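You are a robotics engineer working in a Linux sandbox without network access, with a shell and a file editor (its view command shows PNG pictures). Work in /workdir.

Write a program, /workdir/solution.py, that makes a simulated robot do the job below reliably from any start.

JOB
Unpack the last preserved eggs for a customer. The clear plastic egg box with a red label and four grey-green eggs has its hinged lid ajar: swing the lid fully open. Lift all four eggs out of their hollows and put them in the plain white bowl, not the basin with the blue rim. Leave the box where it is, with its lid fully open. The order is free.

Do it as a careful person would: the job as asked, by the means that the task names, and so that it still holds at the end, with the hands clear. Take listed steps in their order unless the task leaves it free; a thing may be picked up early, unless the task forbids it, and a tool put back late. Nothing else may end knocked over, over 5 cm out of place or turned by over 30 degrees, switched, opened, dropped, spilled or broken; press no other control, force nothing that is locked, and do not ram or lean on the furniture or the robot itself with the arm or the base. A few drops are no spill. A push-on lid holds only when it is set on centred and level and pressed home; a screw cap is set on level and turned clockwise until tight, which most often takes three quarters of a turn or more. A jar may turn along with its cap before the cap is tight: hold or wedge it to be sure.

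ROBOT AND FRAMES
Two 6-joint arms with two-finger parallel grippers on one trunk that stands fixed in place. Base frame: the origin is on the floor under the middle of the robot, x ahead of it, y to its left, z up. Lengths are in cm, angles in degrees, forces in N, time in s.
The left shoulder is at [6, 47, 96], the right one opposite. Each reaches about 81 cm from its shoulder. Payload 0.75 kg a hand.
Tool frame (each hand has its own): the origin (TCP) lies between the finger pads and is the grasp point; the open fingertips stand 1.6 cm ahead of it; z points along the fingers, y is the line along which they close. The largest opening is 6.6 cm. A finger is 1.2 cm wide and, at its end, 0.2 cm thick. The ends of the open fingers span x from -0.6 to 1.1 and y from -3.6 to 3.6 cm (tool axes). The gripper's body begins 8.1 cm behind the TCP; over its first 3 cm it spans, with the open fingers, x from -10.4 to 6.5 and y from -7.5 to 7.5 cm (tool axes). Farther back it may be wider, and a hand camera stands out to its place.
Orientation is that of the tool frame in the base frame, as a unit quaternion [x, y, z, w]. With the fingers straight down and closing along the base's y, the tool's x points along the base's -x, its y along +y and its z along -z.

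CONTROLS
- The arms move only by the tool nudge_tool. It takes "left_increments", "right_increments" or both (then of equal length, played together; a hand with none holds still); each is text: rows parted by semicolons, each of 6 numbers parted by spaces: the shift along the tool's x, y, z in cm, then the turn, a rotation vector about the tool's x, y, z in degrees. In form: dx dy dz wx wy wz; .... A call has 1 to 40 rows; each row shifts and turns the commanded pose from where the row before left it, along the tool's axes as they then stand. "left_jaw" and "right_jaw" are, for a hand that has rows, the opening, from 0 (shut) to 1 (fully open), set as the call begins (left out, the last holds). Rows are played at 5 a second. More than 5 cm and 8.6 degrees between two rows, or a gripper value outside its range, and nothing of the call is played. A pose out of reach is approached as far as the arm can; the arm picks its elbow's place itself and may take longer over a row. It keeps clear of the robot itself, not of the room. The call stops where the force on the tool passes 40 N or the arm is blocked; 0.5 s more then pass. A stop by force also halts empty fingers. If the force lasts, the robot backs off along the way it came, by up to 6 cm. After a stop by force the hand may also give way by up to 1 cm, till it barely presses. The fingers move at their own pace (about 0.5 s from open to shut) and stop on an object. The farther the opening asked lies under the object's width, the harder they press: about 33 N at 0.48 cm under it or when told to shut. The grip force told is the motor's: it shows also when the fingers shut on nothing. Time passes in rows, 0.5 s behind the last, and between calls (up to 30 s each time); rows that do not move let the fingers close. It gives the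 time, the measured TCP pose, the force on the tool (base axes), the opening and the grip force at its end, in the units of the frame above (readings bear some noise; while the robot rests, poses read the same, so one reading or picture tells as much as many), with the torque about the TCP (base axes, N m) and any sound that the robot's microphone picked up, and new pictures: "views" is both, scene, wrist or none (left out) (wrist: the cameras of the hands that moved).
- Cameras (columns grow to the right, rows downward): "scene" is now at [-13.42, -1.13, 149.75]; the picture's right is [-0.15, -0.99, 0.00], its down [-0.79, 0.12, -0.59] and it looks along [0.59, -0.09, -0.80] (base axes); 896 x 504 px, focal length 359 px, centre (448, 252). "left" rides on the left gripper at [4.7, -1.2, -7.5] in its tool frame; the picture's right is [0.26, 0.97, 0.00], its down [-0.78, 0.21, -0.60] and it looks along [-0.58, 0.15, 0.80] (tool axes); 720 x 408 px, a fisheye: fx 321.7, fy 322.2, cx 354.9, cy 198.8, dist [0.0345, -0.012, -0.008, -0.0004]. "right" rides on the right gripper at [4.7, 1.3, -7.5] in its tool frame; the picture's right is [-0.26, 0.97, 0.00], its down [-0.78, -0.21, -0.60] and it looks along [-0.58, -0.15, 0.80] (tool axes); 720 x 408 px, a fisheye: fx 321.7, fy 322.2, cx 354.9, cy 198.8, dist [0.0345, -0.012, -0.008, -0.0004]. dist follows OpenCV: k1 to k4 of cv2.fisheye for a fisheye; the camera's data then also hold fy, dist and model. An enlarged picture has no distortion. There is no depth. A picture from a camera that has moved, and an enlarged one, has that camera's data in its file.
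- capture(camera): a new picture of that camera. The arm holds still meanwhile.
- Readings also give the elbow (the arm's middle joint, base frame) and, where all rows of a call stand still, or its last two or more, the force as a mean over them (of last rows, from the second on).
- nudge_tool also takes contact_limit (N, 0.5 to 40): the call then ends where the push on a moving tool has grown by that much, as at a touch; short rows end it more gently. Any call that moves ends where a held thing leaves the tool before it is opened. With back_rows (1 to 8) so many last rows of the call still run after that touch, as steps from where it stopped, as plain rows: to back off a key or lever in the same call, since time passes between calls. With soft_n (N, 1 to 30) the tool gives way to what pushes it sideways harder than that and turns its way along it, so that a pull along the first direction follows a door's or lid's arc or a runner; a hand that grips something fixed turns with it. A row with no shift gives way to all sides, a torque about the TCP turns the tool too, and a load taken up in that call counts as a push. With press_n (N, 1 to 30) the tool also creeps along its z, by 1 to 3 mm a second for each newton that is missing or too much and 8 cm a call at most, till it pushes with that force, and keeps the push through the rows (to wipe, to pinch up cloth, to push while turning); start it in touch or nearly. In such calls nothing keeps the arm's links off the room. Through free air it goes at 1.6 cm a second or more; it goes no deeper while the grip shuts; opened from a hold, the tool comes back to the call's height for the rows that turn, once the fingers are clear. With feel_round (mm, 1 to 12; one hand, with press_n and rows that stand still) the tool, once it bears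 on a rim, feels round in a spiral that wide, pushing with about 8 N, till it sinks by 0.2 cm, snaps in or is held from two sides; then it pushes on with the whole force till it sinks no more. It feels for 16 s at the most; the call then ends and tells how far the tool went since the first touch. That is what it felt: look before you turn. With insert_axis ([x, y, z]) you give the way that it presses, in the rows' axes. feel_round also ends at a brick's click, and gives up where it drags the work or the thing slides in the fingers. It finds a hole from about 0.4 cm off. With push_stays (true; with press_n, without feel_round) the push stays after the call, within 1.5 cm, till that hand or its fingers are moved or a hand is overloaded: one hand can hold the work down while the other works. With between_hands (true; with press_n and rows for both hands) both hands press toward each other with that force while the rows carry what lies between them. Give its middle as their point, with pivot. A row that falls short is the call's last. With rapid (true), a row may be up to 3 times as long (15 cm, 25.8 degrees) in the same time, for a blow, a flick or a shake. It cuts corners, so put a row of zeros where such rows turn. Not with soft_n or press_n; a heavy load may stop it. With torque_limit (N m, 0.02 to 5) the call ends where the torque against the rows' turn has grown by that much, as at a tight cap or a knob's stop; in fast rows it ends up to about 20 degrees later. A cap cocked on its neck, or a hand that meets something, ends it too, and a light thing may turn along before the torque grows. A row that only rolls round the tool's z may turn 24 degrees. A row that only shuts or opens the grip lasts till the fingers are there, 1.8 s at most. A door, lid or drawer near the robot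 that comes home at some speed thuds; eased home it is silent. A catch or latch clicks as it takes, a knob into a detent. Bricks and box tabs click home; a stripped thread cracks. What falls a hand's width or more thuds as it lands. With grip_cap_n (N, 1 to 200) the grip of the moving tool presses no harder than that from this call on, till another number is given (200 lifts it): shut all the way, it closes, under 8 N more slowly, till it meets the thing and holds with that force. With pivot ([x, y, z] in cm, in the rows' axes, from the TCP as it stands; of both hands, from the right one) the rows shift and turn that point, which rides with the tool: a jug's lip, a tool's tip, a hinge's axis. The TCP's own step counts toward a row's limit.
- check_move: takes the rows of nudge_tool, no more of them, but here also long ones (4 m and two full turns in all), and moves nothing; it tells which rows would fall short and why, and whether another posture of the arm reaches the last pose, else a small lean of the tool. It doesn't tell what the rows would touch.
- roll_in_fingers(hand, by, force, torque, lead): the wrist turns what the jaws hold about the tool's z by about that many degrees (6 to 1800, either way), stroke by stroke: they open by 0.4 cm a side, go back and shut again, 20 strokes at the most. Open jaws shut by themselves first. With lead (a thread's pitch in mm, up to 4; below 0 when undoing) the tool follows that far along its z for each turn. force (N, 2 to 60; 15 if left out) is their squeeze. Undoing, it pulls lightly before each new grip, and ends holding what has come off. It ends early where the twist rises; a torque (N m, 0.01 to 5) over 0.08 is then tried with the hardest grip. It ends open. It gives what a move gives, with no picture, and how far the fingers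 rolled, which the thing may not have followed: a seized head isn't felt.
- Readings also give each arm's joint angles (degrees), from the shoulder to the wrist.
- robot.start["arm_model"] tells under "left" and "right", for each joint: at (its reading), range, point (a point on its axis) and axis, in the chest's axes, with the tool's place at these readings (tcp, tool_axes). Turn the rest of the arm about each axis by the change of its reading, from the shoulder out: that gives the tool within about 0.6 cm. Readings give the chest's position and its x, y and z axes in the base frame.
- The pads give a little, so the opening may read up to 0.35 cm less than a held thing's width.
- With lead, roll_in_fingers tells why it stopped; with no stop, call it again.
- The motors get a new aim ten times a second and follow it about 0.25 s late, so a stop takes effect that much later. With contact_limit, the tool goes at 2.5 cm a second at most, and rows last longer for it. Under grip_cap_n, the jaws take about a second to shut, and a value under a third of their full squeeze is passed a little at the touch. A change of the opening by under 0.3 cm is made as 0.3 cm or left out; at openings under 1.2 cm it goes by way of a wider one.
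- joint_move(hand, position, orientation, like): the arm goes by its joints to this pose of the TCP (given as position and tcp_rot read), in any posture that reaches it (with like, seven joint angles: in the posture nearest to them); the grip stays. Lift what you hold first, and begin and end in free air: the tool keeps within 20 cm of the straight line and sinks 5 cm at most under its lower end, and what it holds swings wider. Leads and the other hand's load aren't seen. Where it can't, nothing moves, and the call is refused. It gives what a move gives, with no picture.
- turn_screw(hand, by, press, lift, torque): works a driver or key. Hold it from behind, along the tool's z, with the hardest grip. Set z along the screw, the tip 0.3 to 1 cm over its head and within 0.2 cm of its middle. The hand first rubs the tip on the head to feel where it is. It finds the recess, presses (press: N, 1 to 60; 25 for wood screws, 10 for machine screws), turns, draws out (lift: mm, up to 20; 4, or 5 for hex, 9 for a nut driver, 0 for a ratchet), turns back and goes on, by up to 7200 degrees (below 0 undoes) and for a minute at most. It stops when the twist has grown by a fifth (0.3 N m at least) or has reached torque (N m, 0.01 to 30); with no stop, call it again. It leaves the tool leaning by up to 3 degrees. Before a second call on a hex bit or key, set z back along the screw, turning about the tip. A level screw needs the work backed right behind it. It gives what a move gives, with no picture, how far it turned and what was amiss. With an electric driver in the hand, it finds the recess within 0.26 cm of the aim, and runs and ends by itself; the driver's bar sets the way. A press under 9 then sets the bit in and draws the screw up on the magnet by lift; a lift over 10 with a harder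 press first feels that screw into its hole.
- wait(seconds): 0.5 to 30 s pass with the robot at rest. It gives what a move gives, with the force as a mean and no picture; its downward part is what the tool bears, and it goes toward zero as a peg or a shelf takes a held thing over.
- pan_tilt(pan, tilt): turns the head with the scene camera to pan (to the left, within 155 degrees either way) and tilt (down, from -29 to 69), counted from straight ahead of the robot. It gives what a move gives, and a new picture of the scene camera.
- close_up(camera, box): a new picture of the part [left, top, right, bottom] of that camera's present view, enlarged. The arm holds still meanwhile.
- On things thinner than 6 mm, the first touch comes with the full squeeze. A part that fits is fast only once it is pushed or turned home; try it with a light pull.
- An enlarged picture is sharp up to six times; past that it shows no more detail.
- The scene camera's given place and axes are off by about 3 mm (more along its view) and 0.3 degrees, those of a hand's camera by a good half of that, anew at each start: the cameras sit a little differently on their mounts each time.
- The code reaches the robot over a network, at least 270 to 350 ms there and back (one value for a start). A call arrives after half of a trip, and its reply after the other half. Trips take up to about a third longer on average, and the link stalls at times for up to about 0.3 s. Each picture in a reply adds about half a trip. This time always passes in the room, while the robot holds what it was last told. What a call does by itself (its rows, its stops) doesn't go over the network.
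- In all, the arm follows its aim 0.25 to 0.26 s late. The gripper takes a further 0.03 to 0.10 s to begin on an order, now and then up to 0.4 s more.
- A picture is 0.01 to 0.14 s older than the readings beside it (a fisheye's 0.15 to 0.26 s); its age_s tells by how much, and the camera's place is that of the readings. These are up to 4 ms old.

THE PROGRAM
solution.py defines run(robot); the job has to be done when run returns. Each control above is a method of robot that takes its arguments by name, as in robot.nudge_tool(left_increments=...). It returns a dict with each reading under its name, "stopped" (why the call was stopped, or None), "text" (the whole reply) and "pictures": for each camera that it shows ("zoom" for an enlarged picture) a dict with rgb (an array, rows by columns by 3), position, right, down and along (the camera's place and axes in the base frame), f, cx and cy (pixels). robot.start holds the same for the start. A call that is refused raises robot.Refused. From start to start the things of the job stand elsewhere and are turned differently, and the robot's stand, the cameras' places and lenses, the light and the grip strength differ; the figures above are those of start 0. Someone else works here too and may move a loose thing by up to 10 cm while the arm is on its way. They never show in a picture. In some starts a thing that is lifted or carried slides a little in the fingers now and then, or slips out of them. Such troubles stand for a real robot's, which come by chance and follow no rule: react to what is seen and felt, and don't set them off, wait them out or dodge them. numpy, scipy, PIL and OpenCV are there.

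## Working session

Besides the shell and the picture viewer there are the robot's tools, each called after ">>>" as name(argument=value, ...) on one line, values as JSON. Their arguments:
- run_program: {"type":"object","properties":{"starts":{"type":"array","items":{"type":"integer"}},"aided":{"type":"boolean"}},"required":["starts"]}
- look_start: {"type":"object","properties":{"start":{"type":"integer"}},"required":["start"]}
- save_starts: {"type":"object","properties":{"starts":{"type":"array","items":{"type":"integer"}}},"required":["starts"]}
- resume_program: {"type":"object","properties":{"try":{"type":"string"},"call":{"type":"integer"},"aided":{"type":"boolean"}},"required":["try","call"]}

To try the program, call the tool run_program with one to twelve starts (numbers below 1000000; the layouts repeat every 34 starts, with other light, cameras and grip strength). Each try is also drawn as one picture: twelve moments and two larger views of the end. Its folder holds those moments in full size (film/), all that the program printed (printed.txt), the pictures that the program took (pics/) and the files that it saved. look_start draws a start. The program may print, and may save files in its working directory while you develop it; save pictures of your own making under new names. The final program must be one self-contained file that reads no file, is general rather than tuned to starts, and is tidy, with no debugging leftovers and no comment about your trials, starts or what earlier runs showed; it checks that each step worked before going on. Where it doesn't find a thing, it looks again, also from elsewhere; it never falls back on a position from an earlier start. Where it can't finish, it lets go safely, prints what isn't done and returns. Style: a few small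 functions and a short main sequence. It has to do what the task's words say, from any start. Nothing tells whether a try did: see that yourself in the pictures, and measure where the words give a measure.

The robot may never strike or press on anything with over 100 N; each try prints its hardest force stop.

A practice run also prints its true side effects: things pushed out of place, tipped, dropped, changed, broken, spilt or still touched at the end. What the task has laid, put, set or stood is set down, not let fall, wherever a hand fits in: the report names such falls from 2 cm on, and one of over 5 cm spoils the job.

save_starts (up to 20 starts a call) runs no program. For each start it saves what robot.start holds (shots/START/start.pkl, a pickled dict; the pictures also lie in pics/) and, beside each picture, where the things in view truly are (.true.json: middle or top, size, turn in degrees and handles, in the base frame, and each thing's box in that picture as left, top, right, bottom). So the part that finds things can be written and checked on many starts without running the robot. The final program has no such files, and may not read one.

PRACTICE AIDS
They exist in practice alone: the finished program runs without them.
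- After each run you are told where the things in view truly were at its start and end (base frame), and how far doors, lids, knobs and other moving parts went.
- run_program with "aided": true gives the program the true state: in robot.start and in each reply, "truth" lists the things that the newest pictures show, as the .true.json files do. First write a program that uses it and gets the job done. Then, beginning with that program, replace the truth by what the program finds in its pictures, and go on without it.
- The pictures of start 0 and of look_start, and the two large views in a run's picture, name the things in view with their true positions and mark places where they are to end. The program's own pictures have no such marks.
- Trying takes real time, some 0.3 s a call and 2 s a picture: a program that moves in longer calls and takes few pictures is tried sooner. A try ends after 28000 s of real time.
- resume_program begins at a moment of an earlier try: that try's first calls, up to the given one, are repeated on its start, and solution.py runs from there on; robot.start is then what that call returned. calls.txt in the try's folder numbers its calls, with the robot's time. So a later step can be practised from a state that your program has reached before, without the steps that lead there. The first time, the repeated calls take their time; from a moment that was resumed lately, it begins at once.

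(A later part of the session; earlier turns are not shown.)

>>> run_program(starts=[2073,3060,3061,3062,3063,3064,3065,3066,3067,3068,3069,3070])

```text
start 2073: the program ran to its end; ended at 387 s after 218 calls; force stops 0; side effects: none; picture: runs/031_start2073/film.png
truly, at the start (base frame, cm): large egg box lid middle [44.8, 16.9, 92.2], turned to 23.6 degrees (shut 0.0, open 170.0); large preserved egg middle [40.6, 16.9, 87.5], turned -91.0 degrees; noodle bowl middle [49.7, -21.8, 89.2], turned 111.0 degrees; large preserved egg middle [40.7, 11.4, 87.5], turned 90.0 degrees; large preserved egg middle [40.7, 6.1, 87.5], turned -90.0 degrees; large preserved egg middle [46.4, 11.4, 87.5], turned 90.0 degrees; large egg box middle [43.5, 16.9, 86.4], turned -90.0 degrees; sweet rice cracker pack middle [43.6, 38.1, 89.2], turned -88.0 degrees; sweet rice cracker pack middle [43.4, 38.3, 86.7], turned -92.0 degrees; sweet rice cracker pack middle [52.4, 38.6, 88.4], turned -86.0 degrees; white tray middle [46.6, 43.5, 88.7], turned -89.0 degrees; sweet rice cracker pack middle [53.4, 38.6, 86.2], turned -89.0 degrees; one key middle [64.7, 16.4, 89.6], slid to -0.0 (shut 0.0, open 0.2); two key middle [64.7, 14.0, 89.6], slid to -0.0 (shut 0.0, open 0.2); bottle cap middle [66.5, 37.4, 105.3], turned -78.0 degrees; three key middle [64.7, 11.7, 89.6], slid to -0.0 (shut 0.0, open 0.2)
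truly, at the end (base frame, cm): large egg box lid middle [56.4, 17.0, 86.4], turned to 170.0 degrees (shut 0.0, open 170.0); large preserved egg middle [46.4, -19.9, 90.3], turned 149.0 degrees; noodle bowl middle [49.7, -21.8, 89.2], turned 111.0 degrees; large preserved egg middle [52.5, -23.9, 90.0], turned -26.0 degrees; large preserved egg middle [48.1, -24.2, 89.2], turned -121.0 degrees; large preserved egg middle [50.6, -20.2, 88.1], turned -47.0 degrees; sweet rice cracker pack middle [43.6, 38.1, 89.2], turned -88.0 degrees; sweet rice cracker pack middle [43.4, 38.3, 86.7], turned -92.0 degrees; white tray middle [46.6, 43.5, 88.7], turned -89.0 degrees; milk biscuit roll middle [42.6, 67.1, 92.5], turned -90.0 degrees; milk biscuit roll middle [42.8, 63.7, 87.9], turned -90.0 degrees; sweet rice cracker pack middle [52.4, 38.6, 88.4], turned -86.0 degrees; sweet rice cracker pack middle [41.9, 74.7, 95.1], turned -168.0 degrees; egg cake pack middle [41.2, 74.6, 92.3], turned -88.0 degrees; milk biscuit roll middle [42.2, 70.5, 87.9], turned -90.0 degrees; sweet rice cracker pack middle [53.4, 38.6, 86.2], turned -89.0 degrees
truly, parts that move: large egg box lid turns from 0 (shut) to 170 (open) degrees: 23.6 at the start, 23.6 to 170 on the way, 170 at the end; one key slides from 0 (shut) to 2 (open) mm: -0 at the start, -0 to -0 on the way, -0 at the end; two key slides from 0 (shut) to 2 (open) mm: -0 at the start, -0 to -0 on the way, -0 at the end; three key slides from 0 (shut) to 2 (open) mm: -0 at the start, -0 to -0 on the way, -0 at the end; cash drawer slides from 0 (shut) to 330 (open) mm: 0 at the start, 0 to 0 on the way, 0 at the end; four key slides from 0 (shut) to 2 (open) mm: -0 at the start, -0 to -0 on the way, -0 at the end; five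 key slides from 0 (shut) to 2 (open) mm: -0 at the start, -0 to -0 on the way, -0 at the end; seven key slides from 0 (shut) to 2 (open) mm: -0 at the start, -0 to -0 on the way, -0 at the end

start 3060: the program ran to its end; ended at 398 s after 223 calls; force stops 0; side effects: none; picture: runs/031_start3060/film.png
truly, at the start (base frame, cm): large egg box lid middle [44.8, 16.9, 92.2], turned to 23.6 degrees (shut 0.0, open 170.0); large preserved egg middle [40.6, 16.9, 87.5], turned -91.0 degrees; noodle bowl middle [44.5, -12.7, 89.2], turned 56.0 degrees; large preserved egg middle [40.7, 11.4, 87.5], turned 90.0 degrees; large preserved egg middle [40.7, 6.1, 87.5], turned -90.0 degrees; large preserved egg middle [46.4, 11.4, 87.5], turned 90.0 degrees; sweet rice cracker pack middle [43.6, 38.1, 89.2], turned -88.0 degrees; sweet rice cracker pack middle [43.4, 38.3, 86.7], turned -92.0 degrees; large egg box middle [43.5, 16.9, 86.4], turned -90.0 degrees; white tray middle [46.6, 43.5, 88.7], turned -89.0 degrees; sweet rice cracker pack middle [52.4, 38.6, 88.4], turned -86.0 degrees; sweet rice cracker pack middle [53.4, 38.6, 86.2], turned -89.0 degrees; bottle cap middle [66.5, 37.4, 105.3], turned -78.0 degrees; bottle cap middle [66.3, 44.1, 105.3], turned -112.0 degrees; milk tea bottle middle [66.5, 37.4, 95.4], turned -78.0 degrees; one key middle [64.7, 16.4, 89.6], slid to -0.0 (shut 0.0, open 0.2)
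truly, at the end (base frame, cm): large egg box lid middle [56.1, 17.2, 86.4], turned to 170.0 degrees (shut 0.0, open 170.0); large preserved egg middle [47.7, -15.3, 90.6], turned 161.0 degrees; noodle bowl middle [44.5, -12.7, 89.2], turned 56.0 degrees; large preserved egg middle [41.8, -10.7, 89.8], turned -29.0 degrees; large preserved egg middle [43.1, -15.2, 89.2], turned -116.0 degrees; large preserved egg middle [46.1, -11.6, 88.2], turned 72.0 degrees; sweet rice cracker pack middle [43.6, 38.1, 89.2], turned -88.0 degrees; sweet rice cracker pack middle [43.4, 38.3, 86.7], turned -92.0 degrees; white tray middle [46.6, 43.5, 88.7], turned -89.0 degrees; milk biscuit roll middle [42.6, 67.1, 92.5], turned -90.0 degrees; milk biscuit roll middle [42.8, 63.7, 87.9], turned -90.0 degrees; sweet rice cracker pack middle [52.4, 38.6, 88.4], turned -86.0 degrees; sweet rice cracker pack middle [41.9, 74.7, 95.1], turned -168.0 degrees; sweet rice cracker pack middle [53.4, 38.6, 86.2], turned -89.0 degrees; egg cake pack middle [41.2, 74.6, 92.3], turned -88.0 degrees; milk biscuit roll middle [42.2, 70.5, 87.9], turned -90.0 degrees
truly, parts that move: large egg box lid turns from 0 (shut) to 170 (open) degrees: 23.6 at the start, 23.6 to 170 on the way, 170 at the end; one key slides from 0 (shut) to 2 (open) mm: -0 at the start, -0 to -0 on the way, -0 at the end; cash drawer slides from 0 (shut) to 330 (open) mm: 0 at the start, 0 to 0 on the way, 0 at the end; two key slides from 0 (shut) to 2 (open) mm: -0 at the start, -0 to -0 on the way, -0 at the end; three key slides from 0 (shut) to 2 (open) mm: -0 at the start, -0 to -0 on the way, -0 at the end; four key slides from 0 (shut) to 2 (open) mm: -0 at the start, -0 to -0 on the way, -0 at the end; five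 key slides from 0 (shut) to 2 (open) mm: -0 at the start, -0 to -0 on the way, -0 at the end; seven key slides from 0 (shut) to 2 (open) mm: -0 at the start, -0 to -0 on the way, -0 at the end

start 3061: the program ran to its end; ended at 376 s after 217 calls; force stops 0; side effects: none; picture: runs/031_start3061/film.png
truly, at the start (base frame, cm): large egg box lid middle [44.8, 21.9, 92.2], turned to 23.6 degrees (shut 0.0, open 170.0); large preserved egg middle [40.6, 21.9, 87.5], turned -91.0 degrees; noodle bowl middle [44.2, -10.7, 89.2], turned 41.0 degrees; large preserved egg middle [40.7, 16.5, 87.5], turned 90.0 degrees; large preserved egg middle [40.7, 11.1, 87.5], turned -90.0 degrees; large preserved egg middle [46.4, 16.5, 87.5], turned 90.0 degrees; large egg box middle [43.5, 21.9, 86.4], turned -90.0 degrees; sweet rice cracker pack middle [43.6, 43.1, 89.2], turned -88.0 degrees; sweet rice cracker pack middle [43.4, 43.3, 86.7], turned -92.0 degrees; white tray middle [46.6, 48.5, 88.7], turned -89.0 degrees; sweet rice cracker pack middle [52.4, 43.6, 88.4], turned -86.0 degrees; sweet rice cracker pack middle [53.4, 43.6, 86.2], turned -89.0 degrees; bottle cap middle [66.5, 42.4, 105.3], turned -78.0 degrees; one key middle [64.6, 21.4, 89.6], slid to -0.0 (shut 0.0, open 0.2); two key middle [64.6, 19.1, 89.6], slid to -0.0 (shut 0.0, open 0.2); bottle cap middle [66.3, 49.1, 105.3], turned -112.0 degrees
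truly, at the end (base frame, cm): large egg box lid middle [55.9, 22.2, 86.4], turned to 170.0 degrees (shut 0.0, open 170.0); large preserved egg middle [46.1, -14.2, 90.5], turned 110.0 degrees; noodle bowl middle [44.2, -10.7, 89.2], turned 41.0 degrees; large preserved egg middle [42.6, -7.6, 89.9], turned -56.0 degrees; large preserved egg middle [42.0, -12.2, 89.1], turned -159.0 degrees; large preserved egg middle [46.2, -10.2, 88.2], turned 59.0 degrees; sweet rice cracker pack middle [43.6, 43.1, 89.2], turned -88.0 degrees; sweet rice cracker pack middle [43.4, 43.3, 86.7], turned -92.0 degrees; white tray middle [46.6, 48.5, 88.7], turned -89.0 degrees; sweet rice cracker pack middle [52.4, 43.6, 88.4], turned -86.0 degrees; milk biscuit roll middle [42.6, 72.1, 92.5], turned -90.0 degrees; milk biscuit roll middle [42.8, 68.7, 87.9], turned -90.0 degrees; sweet rice cracker pack middle [53.4, 43.6, 86.2], turned -89.0 degrees; large egg box middle [42.8, 22.0, 86.8], turned -89.0 degrees; bottle cap middle [66.3, 49.1, 105.3], turned -112.0 degrees; bottle cap middle [66.5, 42.4, 105.3], turned -78.0 degrees
truly, parts that move: large egg box lid turns from 0 (shut) to 170 (open) degrees: 23.6 at the start, 23.6 to 170 on the way, 170 at the end; one key slides from 0 (shut) to 2 (open) mm: -0 at the start, -0 to -0 on the way, -0 at the end; two key slides from 0 (shut) to 2 (open) mm: -0 at the start, -0 to -0 on the way, -0 at the end; cash drawer slides from 0 (shut) to 330 (open) mm: 0 at the start, 0 to 0 on the way, 0 at the end; three key slides from 0 (shut) to 2 (open) mm: -0 at the start, -0 to -0 on the way, -0 at the end; four key slides from 0 (shut) to 2 (open) mm: -0 at the start, -0 to -0 on the way, -0 at the end; five key slides from 0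 (shut) to 2 (open) mm: -0 at the start, -0 to -0 on the way, -0 at the end; seven key slides from 0 (shut) to 2 (open) mm: -0 at the start, -0 to -0 on the way, -0 at the end

start 3062: the program ran to its end; ended at 391 s after 225 calls; force stops 0; side effects: none; picture: runs/031_start3062/film.png
truly, at the start (base frame, cm): large egg box lid middle [44.8, 21.9, 92.2], turned to 23.6 degrees (shut 0.0, open 170.0); large preserved egg middle [40.6, 21.9, 87.5], turned -91.0 degrees; noodle bowl middle [43.7, -19.4, 89.2], turned -57.0 degrees; large preserved egg middle [40.7, 16.5, 87.5], turned 90.0 degrees; large preserved egg middle [40.7, 11.1, 87.5], turned -90.0 degrees; large preserved egg middle [46.4, 16.5, 87.5], turned 90.0 degrees; large egg box middle [43.5, 21.9, 86.4], turned -90.0 degrees; sweet rice cracker pack middle [43.6, 43.1, 89.2], turned -88.0 degrees; sweet rice cracker pack middle [43.4, 43.3, 86.7], turned -92.0 degrees; sweet rice cracker pack middle [52.4, 43.6, 88.4], turned -86.0 degrees; white tray middle [46.6, 48.5, 88.7], turned -89.0 degrees; sweet rice cracker pack middle [53.4, 43.6, 86.2], turned -89.0 degrees; one key middle [64.6, 21.4, 89.6], slid to -0.0 (shut 0.0, open 0.2); two key middle [64.6, 19.1, 89.6], slid to -0.0 (shut 0.0, open 0.2); three key middle [64.6, 16.7, 89.6], slid to -0.0 (shut 0.0, open 0.2)
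truly, at the end (base frame, cm): large egg box lid middle [55.8, 21.9, 86.4], turned to 170.0 degrees (shut 0.0, open 170.0); large preserved egg middle [45.2, -23.5, 90.5], turned 126.0 degrees; noodle bowl middle [43.4, -19.9, 89.2], turned -57.0 degrees; large preserved egg middle [41.6, -16.9, 90.0], turned -58.0 degrees; large preserved egg middle [41.2, -21.4, 89.1], turned -124.0 degrees; large preserved egg middle [45.3, -19.3, 88.2], turned 71.0 degrees; sweet rice cracker pack middle [43.6, 43.1, 89.2], turned -88.0 degrees; sweet rice cracker pack middle [43.4, 43.3, 86.7], turned -92.0 degrees; white tray middle [46.6, 48.5, 88.7], turned -89.0 degrees; sweet rice cracker pack middle [52.4, 43.6, 88.4], turned -86.0 degrees; milk biscuit roll middle [42.6, 72.1, 92.5], turned -90.0 degrees; milk biscuit roll middle [42.8, 68.7, 87.9], turned -90.0 degrees; sweet rice cracker pack middle [53.4, 43.6, 86.2], turned -89.0 degrees; large egg box middle [42.7, 22.3, 86.8], turned -92.0 degrees; bottle cap middle [66.3, 49.1, 105.3], turned -112.0 degrees; bottle cap middle [66.5, 42.4, 105.3], turned -78.0 degrees
truly, parts that move: large egg box lid turns from 0 (shut) to 170 (open) degrees: 23.6 at the start, 23.6 to 170 on the way, 170 at the end; one key slides from 0 (shut) to 2 (open) mm: -0 at the start, -0 to -0 on the way, -0 at the end; two key slides from 0 (shut) to 2 (open) mm: -0 at the start, -0 to -0 on the way, -0 at the end; three key slides from 0 (shut) to 2 (open) mm: -0 at the start, -0 to -0 on the way, -0 at the end; cash drawer slides from 0 (shut) to 330 (open) mm: 0 at the start, 0 to 0 on the way, 0 at the end; four key slides from 0 (shut) to 2 (open) mm: -0 at the start, -0 to -0 on the way, -0 at the end; five key slides from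 0 (shut) to 2 (open) mm: -0 at the start, -0 to -0 on the way, -0 at the end; seven key slides from 0 (shut) to 2 (open) mm: -0 at the start, -0 to -0 on the way, -0 at the end

start 3063: the program ran to its end; ended at 418 s after 220 calls; force stops 0; side effects: none; picture: runs/031_start3063/film.png
truly, at the start (base frame, cm): large egg box lid middle [44.8, 11.9, 92.2], turned to 23.6 degrees (shut 0.0, open 170.0); large preserved egg middle [40.6, 11.9, 87.5], turned -91.0 degrees; noodle bowl middle [46.7, -17.0, 89.2], turned 23.0 degrees; large preserved egg middle [40.7, 6.4, 87.5], turned 90.0 degrees; large preserved egg middle [40.7, 1.1, 87.5], turned -90.0 degrees; large preserved egg middle [46.4, 6.4, 87.5], turned 90.0 degrees; large egg box middle [43.5, 11.9, 86.4], turned -90.0 degrees; sweet rice cracker pack middle [43.6, 33.1, 89.2], turned -88.0 degrees; sweet rice cracker pack middle [43.4, 33.3, 86.7], turned -92.0 degrees; white tray middle [46.6, 38.5, 88.7], turned -89.0 degrees; sweet rice cracker pack middle [52.4, 33.6, 88.4], turned -86.0 degrees; reset key middle [64.6, 2.0, 89.6], slid to -0.0 (shut 0.0, open 0.2); add key middle [64.6, 4.3, 89.6], slid to -0.0 (shut 0.0, open 0.2); sweet rice cracker pack middle [53.4, 33.6, 86.2], turned -89.0 degrees; three key middle [64.7, 6.7, 89.6], slid to -0.0 (shut 0.0, open 0.2); tare key middle [66.6, 2.0, 90.4], slid to -0.0 (shut 0.0, open 0.2)
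truly, at the end (base frame, cm): large egg box lid middle [56.3, 11.7, 86.4], turned to 170.0 degrees (shut 0.0, open 170.0); large preserved egg middle [47.2, -20.8, 90.2], turned 102.0 degrees; noodle bowl middle [46.6, -17.1, 89.2], turned 23.0 degrees; large preserved egg middle [45.7, -13.4, 90.4], turned -70.0 degrees; large preserved egg middle [44.0, -17.6, 89.1], turned -165.0 degrees; large preserved egg middle [48.4, -16.5, 88.1], turned -86.0 degrees; milk biscuit roll middle [42.6, 62.1, 92.5], turned -90.0 degrees; sweet rice cracker pack middle [43.6, 33.1, 89.2], turned -88.0 degrees; milk biscuit roll middle [42.8, 58.7, 87.9], turned -90.0 degrees; white tray middle [46.6, 38.5, 88.7], turned -89.0 degrees; sweet rice cracker pack middle [43.4, 33.3, 86.7], turned -92.0 degrees; sweet rice cracker pack middle [41.9, 69.7, 95.1], turned -168.0 degrees; egg cake pack middle [41.2, 69.6, 92.3], turned -88.0 degrees; milk biscuit roll middle [42.2, 65.5, 87.9], turned -90.0 degrees; sweet rice cracker pack middle [52.4, 33.6, 88.4], turned -86.0 degrees; sweet rice cracker pack middle [53.4, 33.6, 86.2], turned -89.0 degrees
truly, parts that move: large egg box lid turns from 0 (shut) to 170 (open) degrees: 23.6 at the start, 23.6 to 170 on the way, 170 at the end; reset key slides from 0 (shut) to 2 (open) mm: -0 at the start, -0 to -0 on the way, -0 at the end; add key slides from 0 (shut) to 2 (open) mm: -0 at the start, -0 to -0 on the way, -0 at the end; three key slides from 0 (shut) to 2 (open) mm: -0 at the start, -0 to -0 on the way, -0 at the end; tare key slides from 0 (shut) to 2 (open) mm: -0 at the start, -0 to -0 on the way, -0 at the end; one key slides from 0 (shut) to 2 (open) mm: -0 at the start, -0 to -0 on the way, -0 at the end; cash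 drawer slides from 0 (shut) to 330 (open) mm: 0 at the start, 0 to 0 on the way, 0 at the end; two key slides from 0 (shut) to 2 (open) mm: -0 at the start, -0 to -0 on the way, -0 at the end

start 3064: the program ran to its end; ended at 407 s after 226 calls; force stops 0; side effects: none; picture: runs/031_start3064/film.png
truly, at the start (base frame, cm): large egg box lid middle [49.8, 16.9, 92.2], turned to 23.6 degrees (shut 0.0, open 170.0); large preserved egg middle [45.6, 16.9, 87.5], turned -91.0 degrees; noodle bowl middle [48.5, -14.3, 89.2], turned -82.0 degrees; large preserved egg middle [45.7, 11.4, 87.5], turned 90.0 degrees; large preserved egg middle [45.7, 6.0, 87.5], turned -90.0 degrees; large preserved egg middle [51.4, 11.4, 87.5], turned 90.0 degrees; large egg box middle [48.5, 16.9, 86.4], turned -90.0 degrees; sweet rice cracker pack middle [48.6, 38.1, 89.2], turned -88.0 degrees; sweet rice cracker pack middle [48.4, 38.3, 86.7], turned -92.0 degrees; white tray middle [51.6, 43.5, 88.7], turned -89.0 degrees; sweet rice cracker pack middle [57.4, 38.6, 88.4], turned -86.0 degrees
truly, at the end (base frame, cm): large egg box lid middle [61.2, 16.8, 86.4], turned to 170.0 degrees (shut 0.0, open 170.0); large preserved egg middle [45.4, -12.2, 90.5], turned 140.0 degrees; noodle bowl middle [48.4, -14.8, 89.2], turned -85.0 degrees; large preserved egg middle [51.0, -17.3, 90.1], turned -46.0 degrees; large preserved egg middle [46.3, -16.7, 89.3], turned -145.0 degrees; large preserved egg middle [49.5, -13.3, 88.2], turned -25.0 degrees; sweet rice cracker pack middle [48.6, 38.1, 89.2], turned -88.0 degrees; sweet rice cracker pack middle [48.4, 38.3, 86.7], turned -92.0 degrees; white tray middle [51.6, 43.5, 88.7], turned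 -89.0 degrees; milk biscuit roll middle [47.6, 67.1, 92.5], turned -90.0 degrees; milk biscuit roll middle [47.8, 63.7, 87.9], turned -90.0 degrees; sweet rice cracker pack middle [46.9, 74.7, 95.1], turned -168.0 degrees; sweet rice cracker pack middle [57.4, 38.6, 88.4], turned -86.0 degrees; egg cake pack middle [46.2, 74.6, 92.3], turned -88.0 degrees; milk biscuit roll middle [47.2, 70.5, 87.9], turned -90.0 degrees; sweet rice cracker pack middle [58.4, 38.6, 86.2], turned -89.0 degrees
truly, parts that move: large egg box lid turns from 0 (shut) to 170 (open) degrees: 23.6 at the start, 23.6 to 170 on the way, 170 at the end; cash drawer slides from 0 (shut) to 330 (open) mm: 0 at the start, 0 to 0 on the way, 0 at the end; one key slides from 0 (shut) to 2 (open) mm: -0 at the start, -0 to -0 on the way, -0 at the end; two key slides from 0 (shut) to 2 (open) mm: -0 at the start, -0 to -0 on the way, -0 at the end; three key slides from 0 (shut) to 2 (open) mm: -0 at the start, -0 to -0 on the way, -0 at the end; four key slides from 0 (shut) to 2 (open) mm: -0 at the start, -0 to -0 on the way, -0 at the end; five key slides from 0 (shut) to 2 (open) mm: -0 at the start, -0 to -0 on the way, -0 at the end; seven key slides from 0 (shut) to 2 (open) mm: -0 at the start, -0 to -0 on the way, -0 at the end

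start 3065: the program ran to its end; ended at 416 s after 228 calls; force stops 0; side effects: none; picture: runs/031_start3065/film.png
truly, at the start (base frame, cm): large egg box lid middle [49.8, 11.9, 92.2], turned to 23.6 degrees (shut 0.0, open 170.0); large preserved egg middle [45.6, 11.9, 87.5], turned -91.0 degrees; noodle bowl middle [54.7, -17.0, 89.2], turned 21.0 degrees; large preserved egg middle [45.7, 6.5, 87.5], turned 90.0 degrees; large preserved egg middle [45.7, 1.1, 87.5], turned -90.0 degrees; large preserved egg middle [51.4, 6.5, 87.5], turned 90.0 degrees; large egg box middle [48.5, 11.9, 86.4], turned -90.0 degrees; sweet rice cracker pack middle [48.6, 33.1, 89.2], turned -88.0 degrees; sweet rice cracker pack middle [48.4, 33.3, 86.7], turned -92.0 degrees; white tray middle [51.6, 38.5, 88.7], turned -89.0 degrees; sweet rice cracker pack middle [57.4, 33.6, 88.4], turned -86.0 degrees; sweet rice cracker pack middle [58.4, 33.6, 86.2], turned -89.0 degrees; bottle cap middle [71.5, 32.4, 105.3], turned -78.0 degrees
truly, at the end (base frame, cm): large egg box lid middle [60.7, 11.7, 86.5], turned to 170.0 degrees (shut 0.0, open 170.0); large preserved egg middle [56.4, -20.6, 90.5], turned 106.0 degrees; noodle bowl middle [54.8, -17.0, 89.2], turned 22.0 degrees; large preserved egg middle [53.2, -13.7, 90.1], turned -61.0 degrees; large preserved egg middle [57.2, -16.1, 89.2], turned -154.0 degrees; large preserved egg middle [53.1, -18.0, 88.3], turned 1.0 degrees; milk biscuit roll middle [47.6, 62.1, 92.5], turned -90.0 degrees; sweet rice cracker pack middle [48.6, 33.1, 89.2], turned -88.0 degrees; milk biscuit roll middle [47.8, 58.7, 87.9], turned -90.0 degrees; sweet rice cracker pack middle [46.9, 69.8,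 95.1], turned -168.0 degrees; white tray middle [51.6, 38.5, 88.7], turned -89.0 degrees; sweet rice cracker pack middle [48.4, 33.3, 86.7], turned -92.0 degrees; egg cake pack middle [46.2, 69.6, 92.3], turned -88.0 degrees; milk biscuit roll middle [47.2, 65.5, 87.9], turned -90.0 degrees; sweet rice cracker pack middle [57.4, 33.6, 88.4], turned -86.0 degrees; milk biscuit roll middle [47.2, 73.2, 87.9], turned -89.0 degrees
truly, parts that move: large egg box lid turns from 0 (shut) to 170 (open) degrees: 23.6 at the start, 23.6 to 170 on the way, 170 at the end; one key slides from 0 (shut) to 2 (open) mm: -0 at the start, -0 to -0 on the way, -0 at the end; cash drawer slides from 0 (shut) to 330 (open) mm: 0 at the start, 0 to 0 on the way, 0 at the end; two key slides from 0 (shut) to 2 (open) mm: -0 at the start, -0 to -0 on the way, -0 at the end; three key slides from 0 (shut) to 2 (open) mm: -0 at the start, -0 to -0 on the way, -0 at the end; four key slides from 0 (shut) to 2 (open) mm: -0 at the start, -0 to -0 on the way, -0 at the end; five key slides from 0 (shut) to 2 (open) mm: -0 at the start, -0 to -0 on the way, -0 at the end; seven key slides from 0 (shut) to 2 (open) mm: -0 at the start, -0 to -0 on the way, -0 at the end
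Setback: the left hand does not see the egg where it was

start 3066: the program ran to its end; ended at 405 s after 224 calls; force stops 0; side effects: none; picture: runs/031_start3066/film.png
truly, at the start (base frame, cm): large egg box lid middle [49.8, 11.9, 92.2], turned to 23.6 degrees (shut 0.0, open 170.0); large preserved egg middle [45.6, 11.9, 87.5], turned -91.0 degrees; noodle bowl middle [48.4, -23.1, 89.2], turned -86.0 degrees; large preserved egg middle [45.7, 6.4, 87.5], turned 90.0 degrees; large preserved egg middle [45.7, 1.0, 87.5], turned -90.0 degrees; large preserved egg middle [51.4, 6.4, 87.5], turned 90.0 degrees; sweet rice cracker pack middle [48.6, 33.1, 89.2], turned -88.0 degrees; large egg box middle [48.5, 11.9, 86.4], turned -90.0 degrees; sweet rice cracker pack middle [48.4, 33.3, 86.7], turned -92.0 degrees; white tray middle [51.6, 38.5, 88.7], turned -89.0 degrees; sweet rice cracker pack middle [57.4, 33.6, 88.4], turned -86.0 degrees; sweet rice cracker pack middle [58.4, 33.6, 86.2], turned -89.0 degrees; bottle cap middle [71.5, 32.4, 105.3], turned -78.0 degrees
truly, at the end (base frame, cm): large egg box lid middle [61.2, 12.4, 86.4], turned to 170.0 degrees (shut 0.0, open 170.0); large preserved egg middle [48.5, -19.1, 90.7], turned 90.0 degrees; noodle bowl middle [48.4, -23.1, 89.2], turned -86.0 degrees; large preserved egg middle [47.7, -26.3, 89.7], turned 83.0 degrees; large preserved egg middle [45.4, -22.3, 89.4], turned -135.0 degrees; large preserved egg middle [50.2, -22.7, 88.2], turned -148.0 degrees; milk biscuit roll middle [47.6, 62.1, 92.5], turned -90.0 degrees; sweet rice cracker pack middle [48.6, 33.1, 89.2], turned -88.0 degrees; milk biscuit roll middle [47.8, 58.7, 87.9], turned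 -90.0 degrees; sweet rice cracker pack middle [46.9, 69.7, 95.1], turned -168.0 degrees; white tray middle [51.6, 38.5, 88.7], turned -89.0 degrees; sweet rice cracker pack middle [48.4, 33.3, 86.7], turned -92.0 degrees; egg cake pack middle [46.2, 69.6, 92.3], turned -88.0 degrees; milk biscuit roll middle [47.2, 65.5, 87.9], turned -90.0 degrees; sweet rice cracker pack middle [57.4, 33.6, 88.4], turned -86.0 degrees; milk biscuit roll middle [47.2, 73.2, 87.9], turned -89.0 degrees
truly, parts that move: large egg box lid turns from 0 (shut) to 170 (open) degrees: 23.6 at the start, 23.6 to 170 on the way, 170 at the end; one key slides from 0 (shut) to 2 (open) mm: -0 at the start, -0 to -0 on the way, -0 at the end; cash drawer slides from 0 (shut) to 330 (open) mm: 0 at the start, 0 to 0 on the way, 0 at the end; two key slides from 0 (shut) to 2 (open) mm: -0 at the start, -0 to -0 on the way, -0 at the end; three key slides from 0 (shut) to 2 (open) mm: -0 at the start, -0 to -0 on the way, -0 at the end; four key slides from 0 (shut) to 2 (open) mm: -0 at the start, -0 to -0 on the way, -0 at the end; five key slides from 0 (shut) to 2 (open) mm: -0 at the start, -0 to -0 on the way, -0 at the end; seven key slides from 0 (shut) to 2 (open) mm: -0 at the start, -0 to -0 on the way, -0 at the end

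start 3067: the program ran to its end; ended at 420 s after 228 calls; force stops 0; side effects: none; picture: runs/031_start3067/film.png
truly, at the start (base frame, cm): large egg box lid middle [49.8, 21.9, 92.2], turned to 23.6 degrees (shut 0.0, open 170.0); large preserved egg middle [45.6, 21.9, 87.5], turned -91.0 degrees; noodle bowl middle [51.4, -8.9, 89.2], turned -164.0 degrees; large preserved egg middle [45.7, 16.5, 87.5], turned 90.0 degrees; large preserved egg middle [45.7, 11.1, 87.5], turned -90.0 degrees; large preserved egg middle [51.4, 16.5, 87.5], turned 90.0 degrees; sweet rice cracker pack middle [48.6, 43.1, 89.2], turned -88.0 degrees; large egg box middle [48.5, 21.9, 86.4], turned -90.0 degrees; sweet rice cracker pack middle [48.4, 43.3, 86.7], turned -92.0 degrees; white tray middle [51.6, 48.5, 88.7], turned -89.0 degrees; sweet rice cracker pack middle [57.4, 43.6, 88.4], turned -86.0 degrees; sweet rice cracker pack middle [58.4, 43.6, 86.2], turned -89.0 degrees; bottle cap middle [71.5, 42.4, 105.3], turned -78.0 degrees
truly, at the end (base frame, cm): large egg box lid middle [60.9, 22.1, 86.4], turned to 170.0 degrees (shut 0.0, open 170.0); large preserved egg middle [51.1, -5.2, 90.4], turned 90.0 degrees; noodle bowl middle [51.4, -8.9, 89.2], turned -164.0 degrees; large preserved egg middle [51.3, -12.6, 90.2], turned 94.0 degrees; large preserved egg middle [48.6, -9.0, 89.2], turned 178.0 degrees; large preserved egg middle [53.2, -8.7, 88.1], turned 46.0 degrees; sweet rice cracker pack middle [48.6, 43.1, 89.2], turned -88.0 degrees; sweet rice cracker pack middle [48.4, 43.3, 86.7], turned -92.0 degrees; white tray middle [51.6, 48.5, 88.7], turned -89.0 degrees; sweet rice cracker pack middle [57.4, 43.6, 88.4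], turned -86.0 degrees; milk biscuit roll middle [47.6, 72.1, 92.5], turned -90.0 degrees; milk biscuit roll middle [47.8, 68.7, 87.9], turned -90.0 degrees; large egg box middle [47.8, 22.1, 86.8], turned -90.0 degrees; sweet rice cracker pack middle [58.4, 43.6, 86.2], turned -89.0 degrees; sweet rice cracker pack middle [46.9, 79.8, 95.1], turned -168.0 degrees
truly, parts that move: large egg box lid turns from 0 (shut) to 170 (open) degrees: 23.6 at the start, 23.6 to 170 on the way, 170 at the end; one key slides from 0 (shut) to 2 (open) mm: -0 at the start, -0 to -0 on the way, -0 at the end; two key slides from 0 (shut) to 2 (open) mm: -0 at the start, -0 to -0 on the way, -0 at the end; cash drawer slides from 0 (shut) to 330 (open) mm: 0 at the start, 0 to 0 on the way, 0 at the end; three key slides from 0 (shut) to 2 (open) mm: -0 at the start, -0 to -0 on the way, -0 at the end; four key slides from 0 (shut) to 2 (open) mm: -0 at the start, -0 to -0 on the way, -0 at the end; five key slides from 0 (shut) to 2 (open) mm: -0 at the start, -0 to -0 on the way, -0 at the end; seven key slides from 0 (shut) to 2 (open) mm: -0 at the start, -0 to -0 on the way, -0 at the end

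start 3068: the program ran to its end; ended at 391 s after 224 calls; force stops 0; side effects: none; picture: runs/031_start3068/film.png
truly, at the start (base frame, cm): large egg box lid middle [44.8, 16.9, 92.2], turned to 23.6 degrees (shut 0.0, open 170.0); large preserved egg middle [40.6, 16.9, 87.5], turned -91.0 degrees; noodle bowl middle [42.0, -10.3, 89.2], turned 97.0 degrees; large preserved egg middle [40.7, 11.5, 87.5], turned 90.0 degrees; large preserved egg middle [40.7, 6.1, 87.5], turned -90.0 degrees; large preserved egg middle [46.4, 11.5, 87.5], turned 90.0 degrees; large egg box middle [43.5, 16.9, 86.4], turned -90.0 degrees; sweet rice cracker pack middle [43.6, 38.1, 89.2], turned -88.0 degrees; sweet rice cracker pack middle [43.4, 38.3, 86.7], turned -92.0 degrees; white tray middle [46.6, 43.5, 88.7], turned -89.0 degrees; sweet rice cracker pack middle [52.4, 38.6, 88.4], turned -86.0 degrees; sweet rice cracker pack middle [53.4, 38.6, 86.2], turned -89.0 degrees; bottle cap middle [66.5, 37.4, 105.3], turned -78.0 degrees; one key middle [64.6, 16.4, 89.6], slid to -0.0 (shut 0.0, open 0.2); two key middle [64.6, 14.1, 89.6], slid to -0.0 (shut 0.0, open 0.2); three key middle [64.6, 11.7, 89.6], slid to -0.0 (shut 0.0, open 0.2)
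truly, at the end (base frame, cm): large egg box lid middle [56.2, 17.3, 86.4], turned to 170.0 degrees (shut 0.0, open 170.0); large preserved egg middle [38.5, -8.7, 90.3], turned 164.0 degrees; noodle bowl middle [42.0, -10.3, 89.2], turned 97.0 degrees; large preserved egg middle [45.1, -12.0, 90.1], turned -19.0 degrees; large preserved egg middle [40.6, -12.8, 89.3], turned -81.0 degrees; large preserved egg middle [42.7, -8.6, 88.1], turned -41.0 degrees; sweet rice cracker pack middle [43.6, 38.1, 89.2], turned -88.0 degrees; sweet rice cracker pack middle [43.4, 38.3, 86.7], turned -92.0 degrees; white tray middle [46.6, 43.5, 88.7], turned -89.0 degrees; milk biscuit roll middle [42.6, 67.1, 92.5], turned -90.0 degrees; milk biscuit roll middle [42.8, 63.7, 87.9], turned -90.0 degrees; sweet rice cracker pack middle [52.4, 38.6, 88.4], turned -86.0 degrees; sweet rice cracker pack middle [41.9, 74.8, 95.1], turned -168.0 degrees; sweet rice cracker pack middle [53.4, 38.6, 86.2], turned -89.0 degrees; egg cake pack middle [41.2, 74.6, 92.3], turned -88.0 degrees; milk biscuit roll middle [42.2, 70.5, 87.9], turned -90.0 degrees
truly, parts that move: large egg box lid turns from 0 (shut) to 170 (open) degrees: 23.6 at the start, 23.6 to 170 on the way, 170 at the end; one key slides from 0 (shut) to 2 (open) mm: -0 at the start, -0 to -0 on the way, -0 at the end; two key slides from 0 (shut) to 2 (open) mm: -0 at the start, -0 to -0 on the way, -0 at the end; three key slides from 0 (shut) to 2 (open) mm: -0 at the start, -0 to -0 on the way, -0 at the end; cash drawer slides from 0 (shut) to 330 (open) mm: 0 at the start, 0 to 0 on the way, 0 at the end; four key slides from 0 (shut) to 2 (open) mm: -0 at the start, -0 to -0 on the way, -0 at the end; five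 key slides from 0 (shut) to 2 (open) mm: -0 at the start, -0 to -0 on the way, -0 at the end; seven key slides from 0 (shut) to 2 (open) mm: -0 at the start, -0 to -0 on the way, -0 at the end

start 3069: the program ran to its end; ended at 408 s after 221 calls; force stops 0; side effects: none; picture: runs/031_start3069/film.png
truly, at the start (base frame, cm): large egg box lid middle [39.8, 11.9, 92.2], turned to 23.6 degrees (shut 0.0, open 170.0); large preserved egg middle [35.6, 11.9, 87.5], turned -91.0 degrees; noodle bowl middle [41.0, -26.1, 89.2], turned -158.0 degrees; large preserved egg middle [35.7, 6.4, 87.5], turned 90.0 degrees; large preserved egg middle [35.7, 1.1, 87.5], turned -90.0 degrees; large preserved egg middle [41.4, 6.4, 87.5], turned 90.0 degrees; large egg box middle [38.5, 11.9, 86.4], turned -90.0 degrees; sweet rice cracker pack middle [38.6, 33.1, 89.2], turned -88.0 degrees; sweet rice cracker pack middle [38.4, 33.3, 86.7], turned -92.0 degrees; sweet rice cracker pack middle [47.4, 33.6, 88.4], turned -86.0 degrees; white tray middle [41.6, 38.5, 88.7], turned -89.0 degrees; bottle cap middle [61.5, 32.4, 105.3], turned -78.0 degrees; sweet rice cracker pack middle [48.4, 33.6, 86.2], turned -89.0 degrees; one key middle [59.7, 11.4, 89.6], slid to -0.0 (shut 0.0, open 0.2); bottle cap middle [61.3, 39.1, 105.3], turned -112.0 degrees; two key middle [59.7, 9.0, 89.6], slid to -0.0 (shut 0.0, open 0.2)
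truly, at the end (base frame, cm): large egg box lid middle [51.3, 12.0, 86.4], turned to 170.0 degrees (shut 0.0, open 170.0); large preserved egg middle [38.3, -23.0, 90.7], turned 135.0 degrees; noodle bowl middle [41.0, -26.1, 89.2], turned -158.0 degrees; large preserved egg middle [42.9, -28.6, 89.8], turned -45.0 degrees; large preserved egg middle [38.4, -27.5, 89.4], turned -106.0 degrees; large preserved egg middle [41.9, -24.4, 88.2], turned -14.0 degrees; milk biscuit roll middle [37.6, 62.1, 92.5], turned -90.0 degrees; sweet rice cracker pack middle [38.6, 33.1, 89.2], turned -88.0 degrees; white tray middle [41.6, 38.5, 88.7], turned -89.0 degrees; milk biscuit roll middle [37.8, 58.7, 87.9], turned -90.0 degrees; sweet rice cracker pack middle [38.4, 33.3, 86.7], turned -92.0 degrees; sweet rice cracker pack middle [36.9, 69.7, 95.1], turned -168.0 degrees; egg cake pack middle [36.2, 69.6, 92.3], turned -88.0 degrees; milk biscuit roll middle [37.2, 65.5, 87.9], turned -90.0 degrees; sweet rice cracker pack middle [47.4, 33.6, 88.4], turned -86.0 degrees; bottle cap middle [61.3, 39.1, 105.3], turned -112.0 degrees
truly, parts that move: large egg box lid turns from 0 (shut) to 170 (open) degrees: 23.6 at the start, 23.6 to 170 on the way, 170 at the end; one key slides from 0 (shut) to 2 (open) mm: -0 at the start, -0 to -0 on the way, -0 at the end; two key slides from 0 (shut) to 2 (open) mm: -0 at the start, -0 to -0 on the way, -0 at the end; cash drawer slides from 0 (shut) to 330 (open) mm: 0 at the start, 0 to 0 on the way, 0 at the end; three key slides from 0 (shut) to 2 (open) mm: -0 at the start, -0 to -0 on the way, -0 at the end; four key slides from 0 (shut) to 2 (open) mm: -0 at the start, -0 to -0 on the way, -0 at the end; five key slides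 from 0 (shut) to 2 (open) mm: -0 at the start, -0 to -0 on the way, -0 at the end; seven key slides from 0 (shut) to 2 (open) mm: -0 at the start, -0 to -0 on the way, -0 at the end

start 3070: the program ran to its end; ended at 396 s after 229 calls; force stops 0; side effects: none; picture: runs/031_start3070/film.png
truly, at the start (base frame, cm): large egg box lid middle [49.8, 21.9, 92.2], turned to 23.6 degrees (shut 0.0, open 170.0); large preserved egg middle [45.6, 21.9, 87.5], turned -91.0 degrees; noodle bowl middle [49.8, -19.3, 89.2], turned -83.0 degrees; large preserved egg middle [45.7, 16.5, 87.5], turned 90.0 degrees; large preserved egg middle [45.7, 11.1, 87.5], turned -90.0 degrees; large preserved egg middle [51.4, 16.5, 87.5], turned 90.0 degrees; sweet rice cracker pack middle [48.6, 43.1, 89.2], turned -88.0 degrees; large egg box middle [48.5, 21.9, 86.4], turned -90.0 degrees; sweet rice cracker pack middle [48.4, 43.3, 86.7], turned -92.0 degrees; white tray middle [51.6, 48.5, 88.7], turned -89.0 degrees; sweet rice cracker pack middle [57.4, 43.6, 88.4], turned -86.0 degrees; sweet rice cracker pack middle [58.4, 43.6, 86.2], turned -89.0 degrees; bottle cap middle [71.5, 42.4, 105.3], turned -78.0 degrees; bottle cap middle [71.3, 49.1, 105.3], turned -112.0 degrees; one key middle [69.6, 21.4, 89.6], slid to -0.0 (shut 0.0, open 0.2); milk tea bottle middle [71.5, 42.4, 95.4], turned -78.0 degrees
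truly, at the end (base frame, cm): large egg box lid middle [60.9, 22.2, 86.4], turned to 170.0 degrees (shut 0.0, open 170.0); large preserved egg middle [46.4, -17.6, 90.4], turned 151.0 degrees; noodle bowl middle [49.8, -19.3, 89.2], turned -83.0 degrees; large preserved egg middle [52.9, -21.1, 90.1], turned -27.0 degrees; large preserved egg middle [48.3, -21.8, 89.4], turned -107.0 degrees; large preserved egg middle [50.5, -17.7, 88.1], turned -54.0 degrees; sweet rice cracker pack middle [48.6, 43.1, 89.2], turned -88.0 degrees; sweet rice cracker pack middle [48.4, 43.3, 86.7], turned -92.0 degrees; white tray middle [51.6, 48.5, 88.7], turned -89.0 degrees; sweet rice cracker pack middle [57.4, 43.6, 88.4], turned -86.0 degrees; milk biscuit roll middle [47.6, 72.1, 92.5], turned -90.0 degrees; milk biscuit roll middle [47.8, 68.7, 87.9], turned -90.0 degrees; large egg box middle [47.8, 22.1, 86.8], turned -90.0 degrees; sweet rice cracker pack middle [58.4, 43.6, 86.2], turned -89.0 degrees; sweet rice cracker pack middle [46.9, 79.8, 95.1], turned -168.0 degrees
truly, parts that move: large egg box lid turns from 0 (shut) to 170 (open) degrees: 23.6 at the start, 23.6 to 170 on the way, 170 at the end; one key slides from 0 (shut) to 2 (open) mm: -0 at the start, -0 to -0 on the way, -0 at the end; cash drawer slides from 0 (shut) to 330 (open) mm: 0 at the start, 0 to 0 on the way, 0 at the end; two key slides from 0 (shut) to 2 (open) mm: -0 at the start, -0 to -0 on the way, -0 at the end; three key slides from 0 (shut) to 2 (open) mm: -0 at the start, -0 to -0 on the way, -0 at the end; four key slides from 0 (shut) to 2 (open) mm: -0 at the start, -0 to -0 on the way, -0 at the end; five key slides from 0 (shut) to 2 (open) mm: -0 at the start, -0 to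 -0 on the way, -0 at the end; seven key slides from 0 (shut) to 2 (open) mm: -0 at the start, -0 to -0 on the way, -0 at the end
```

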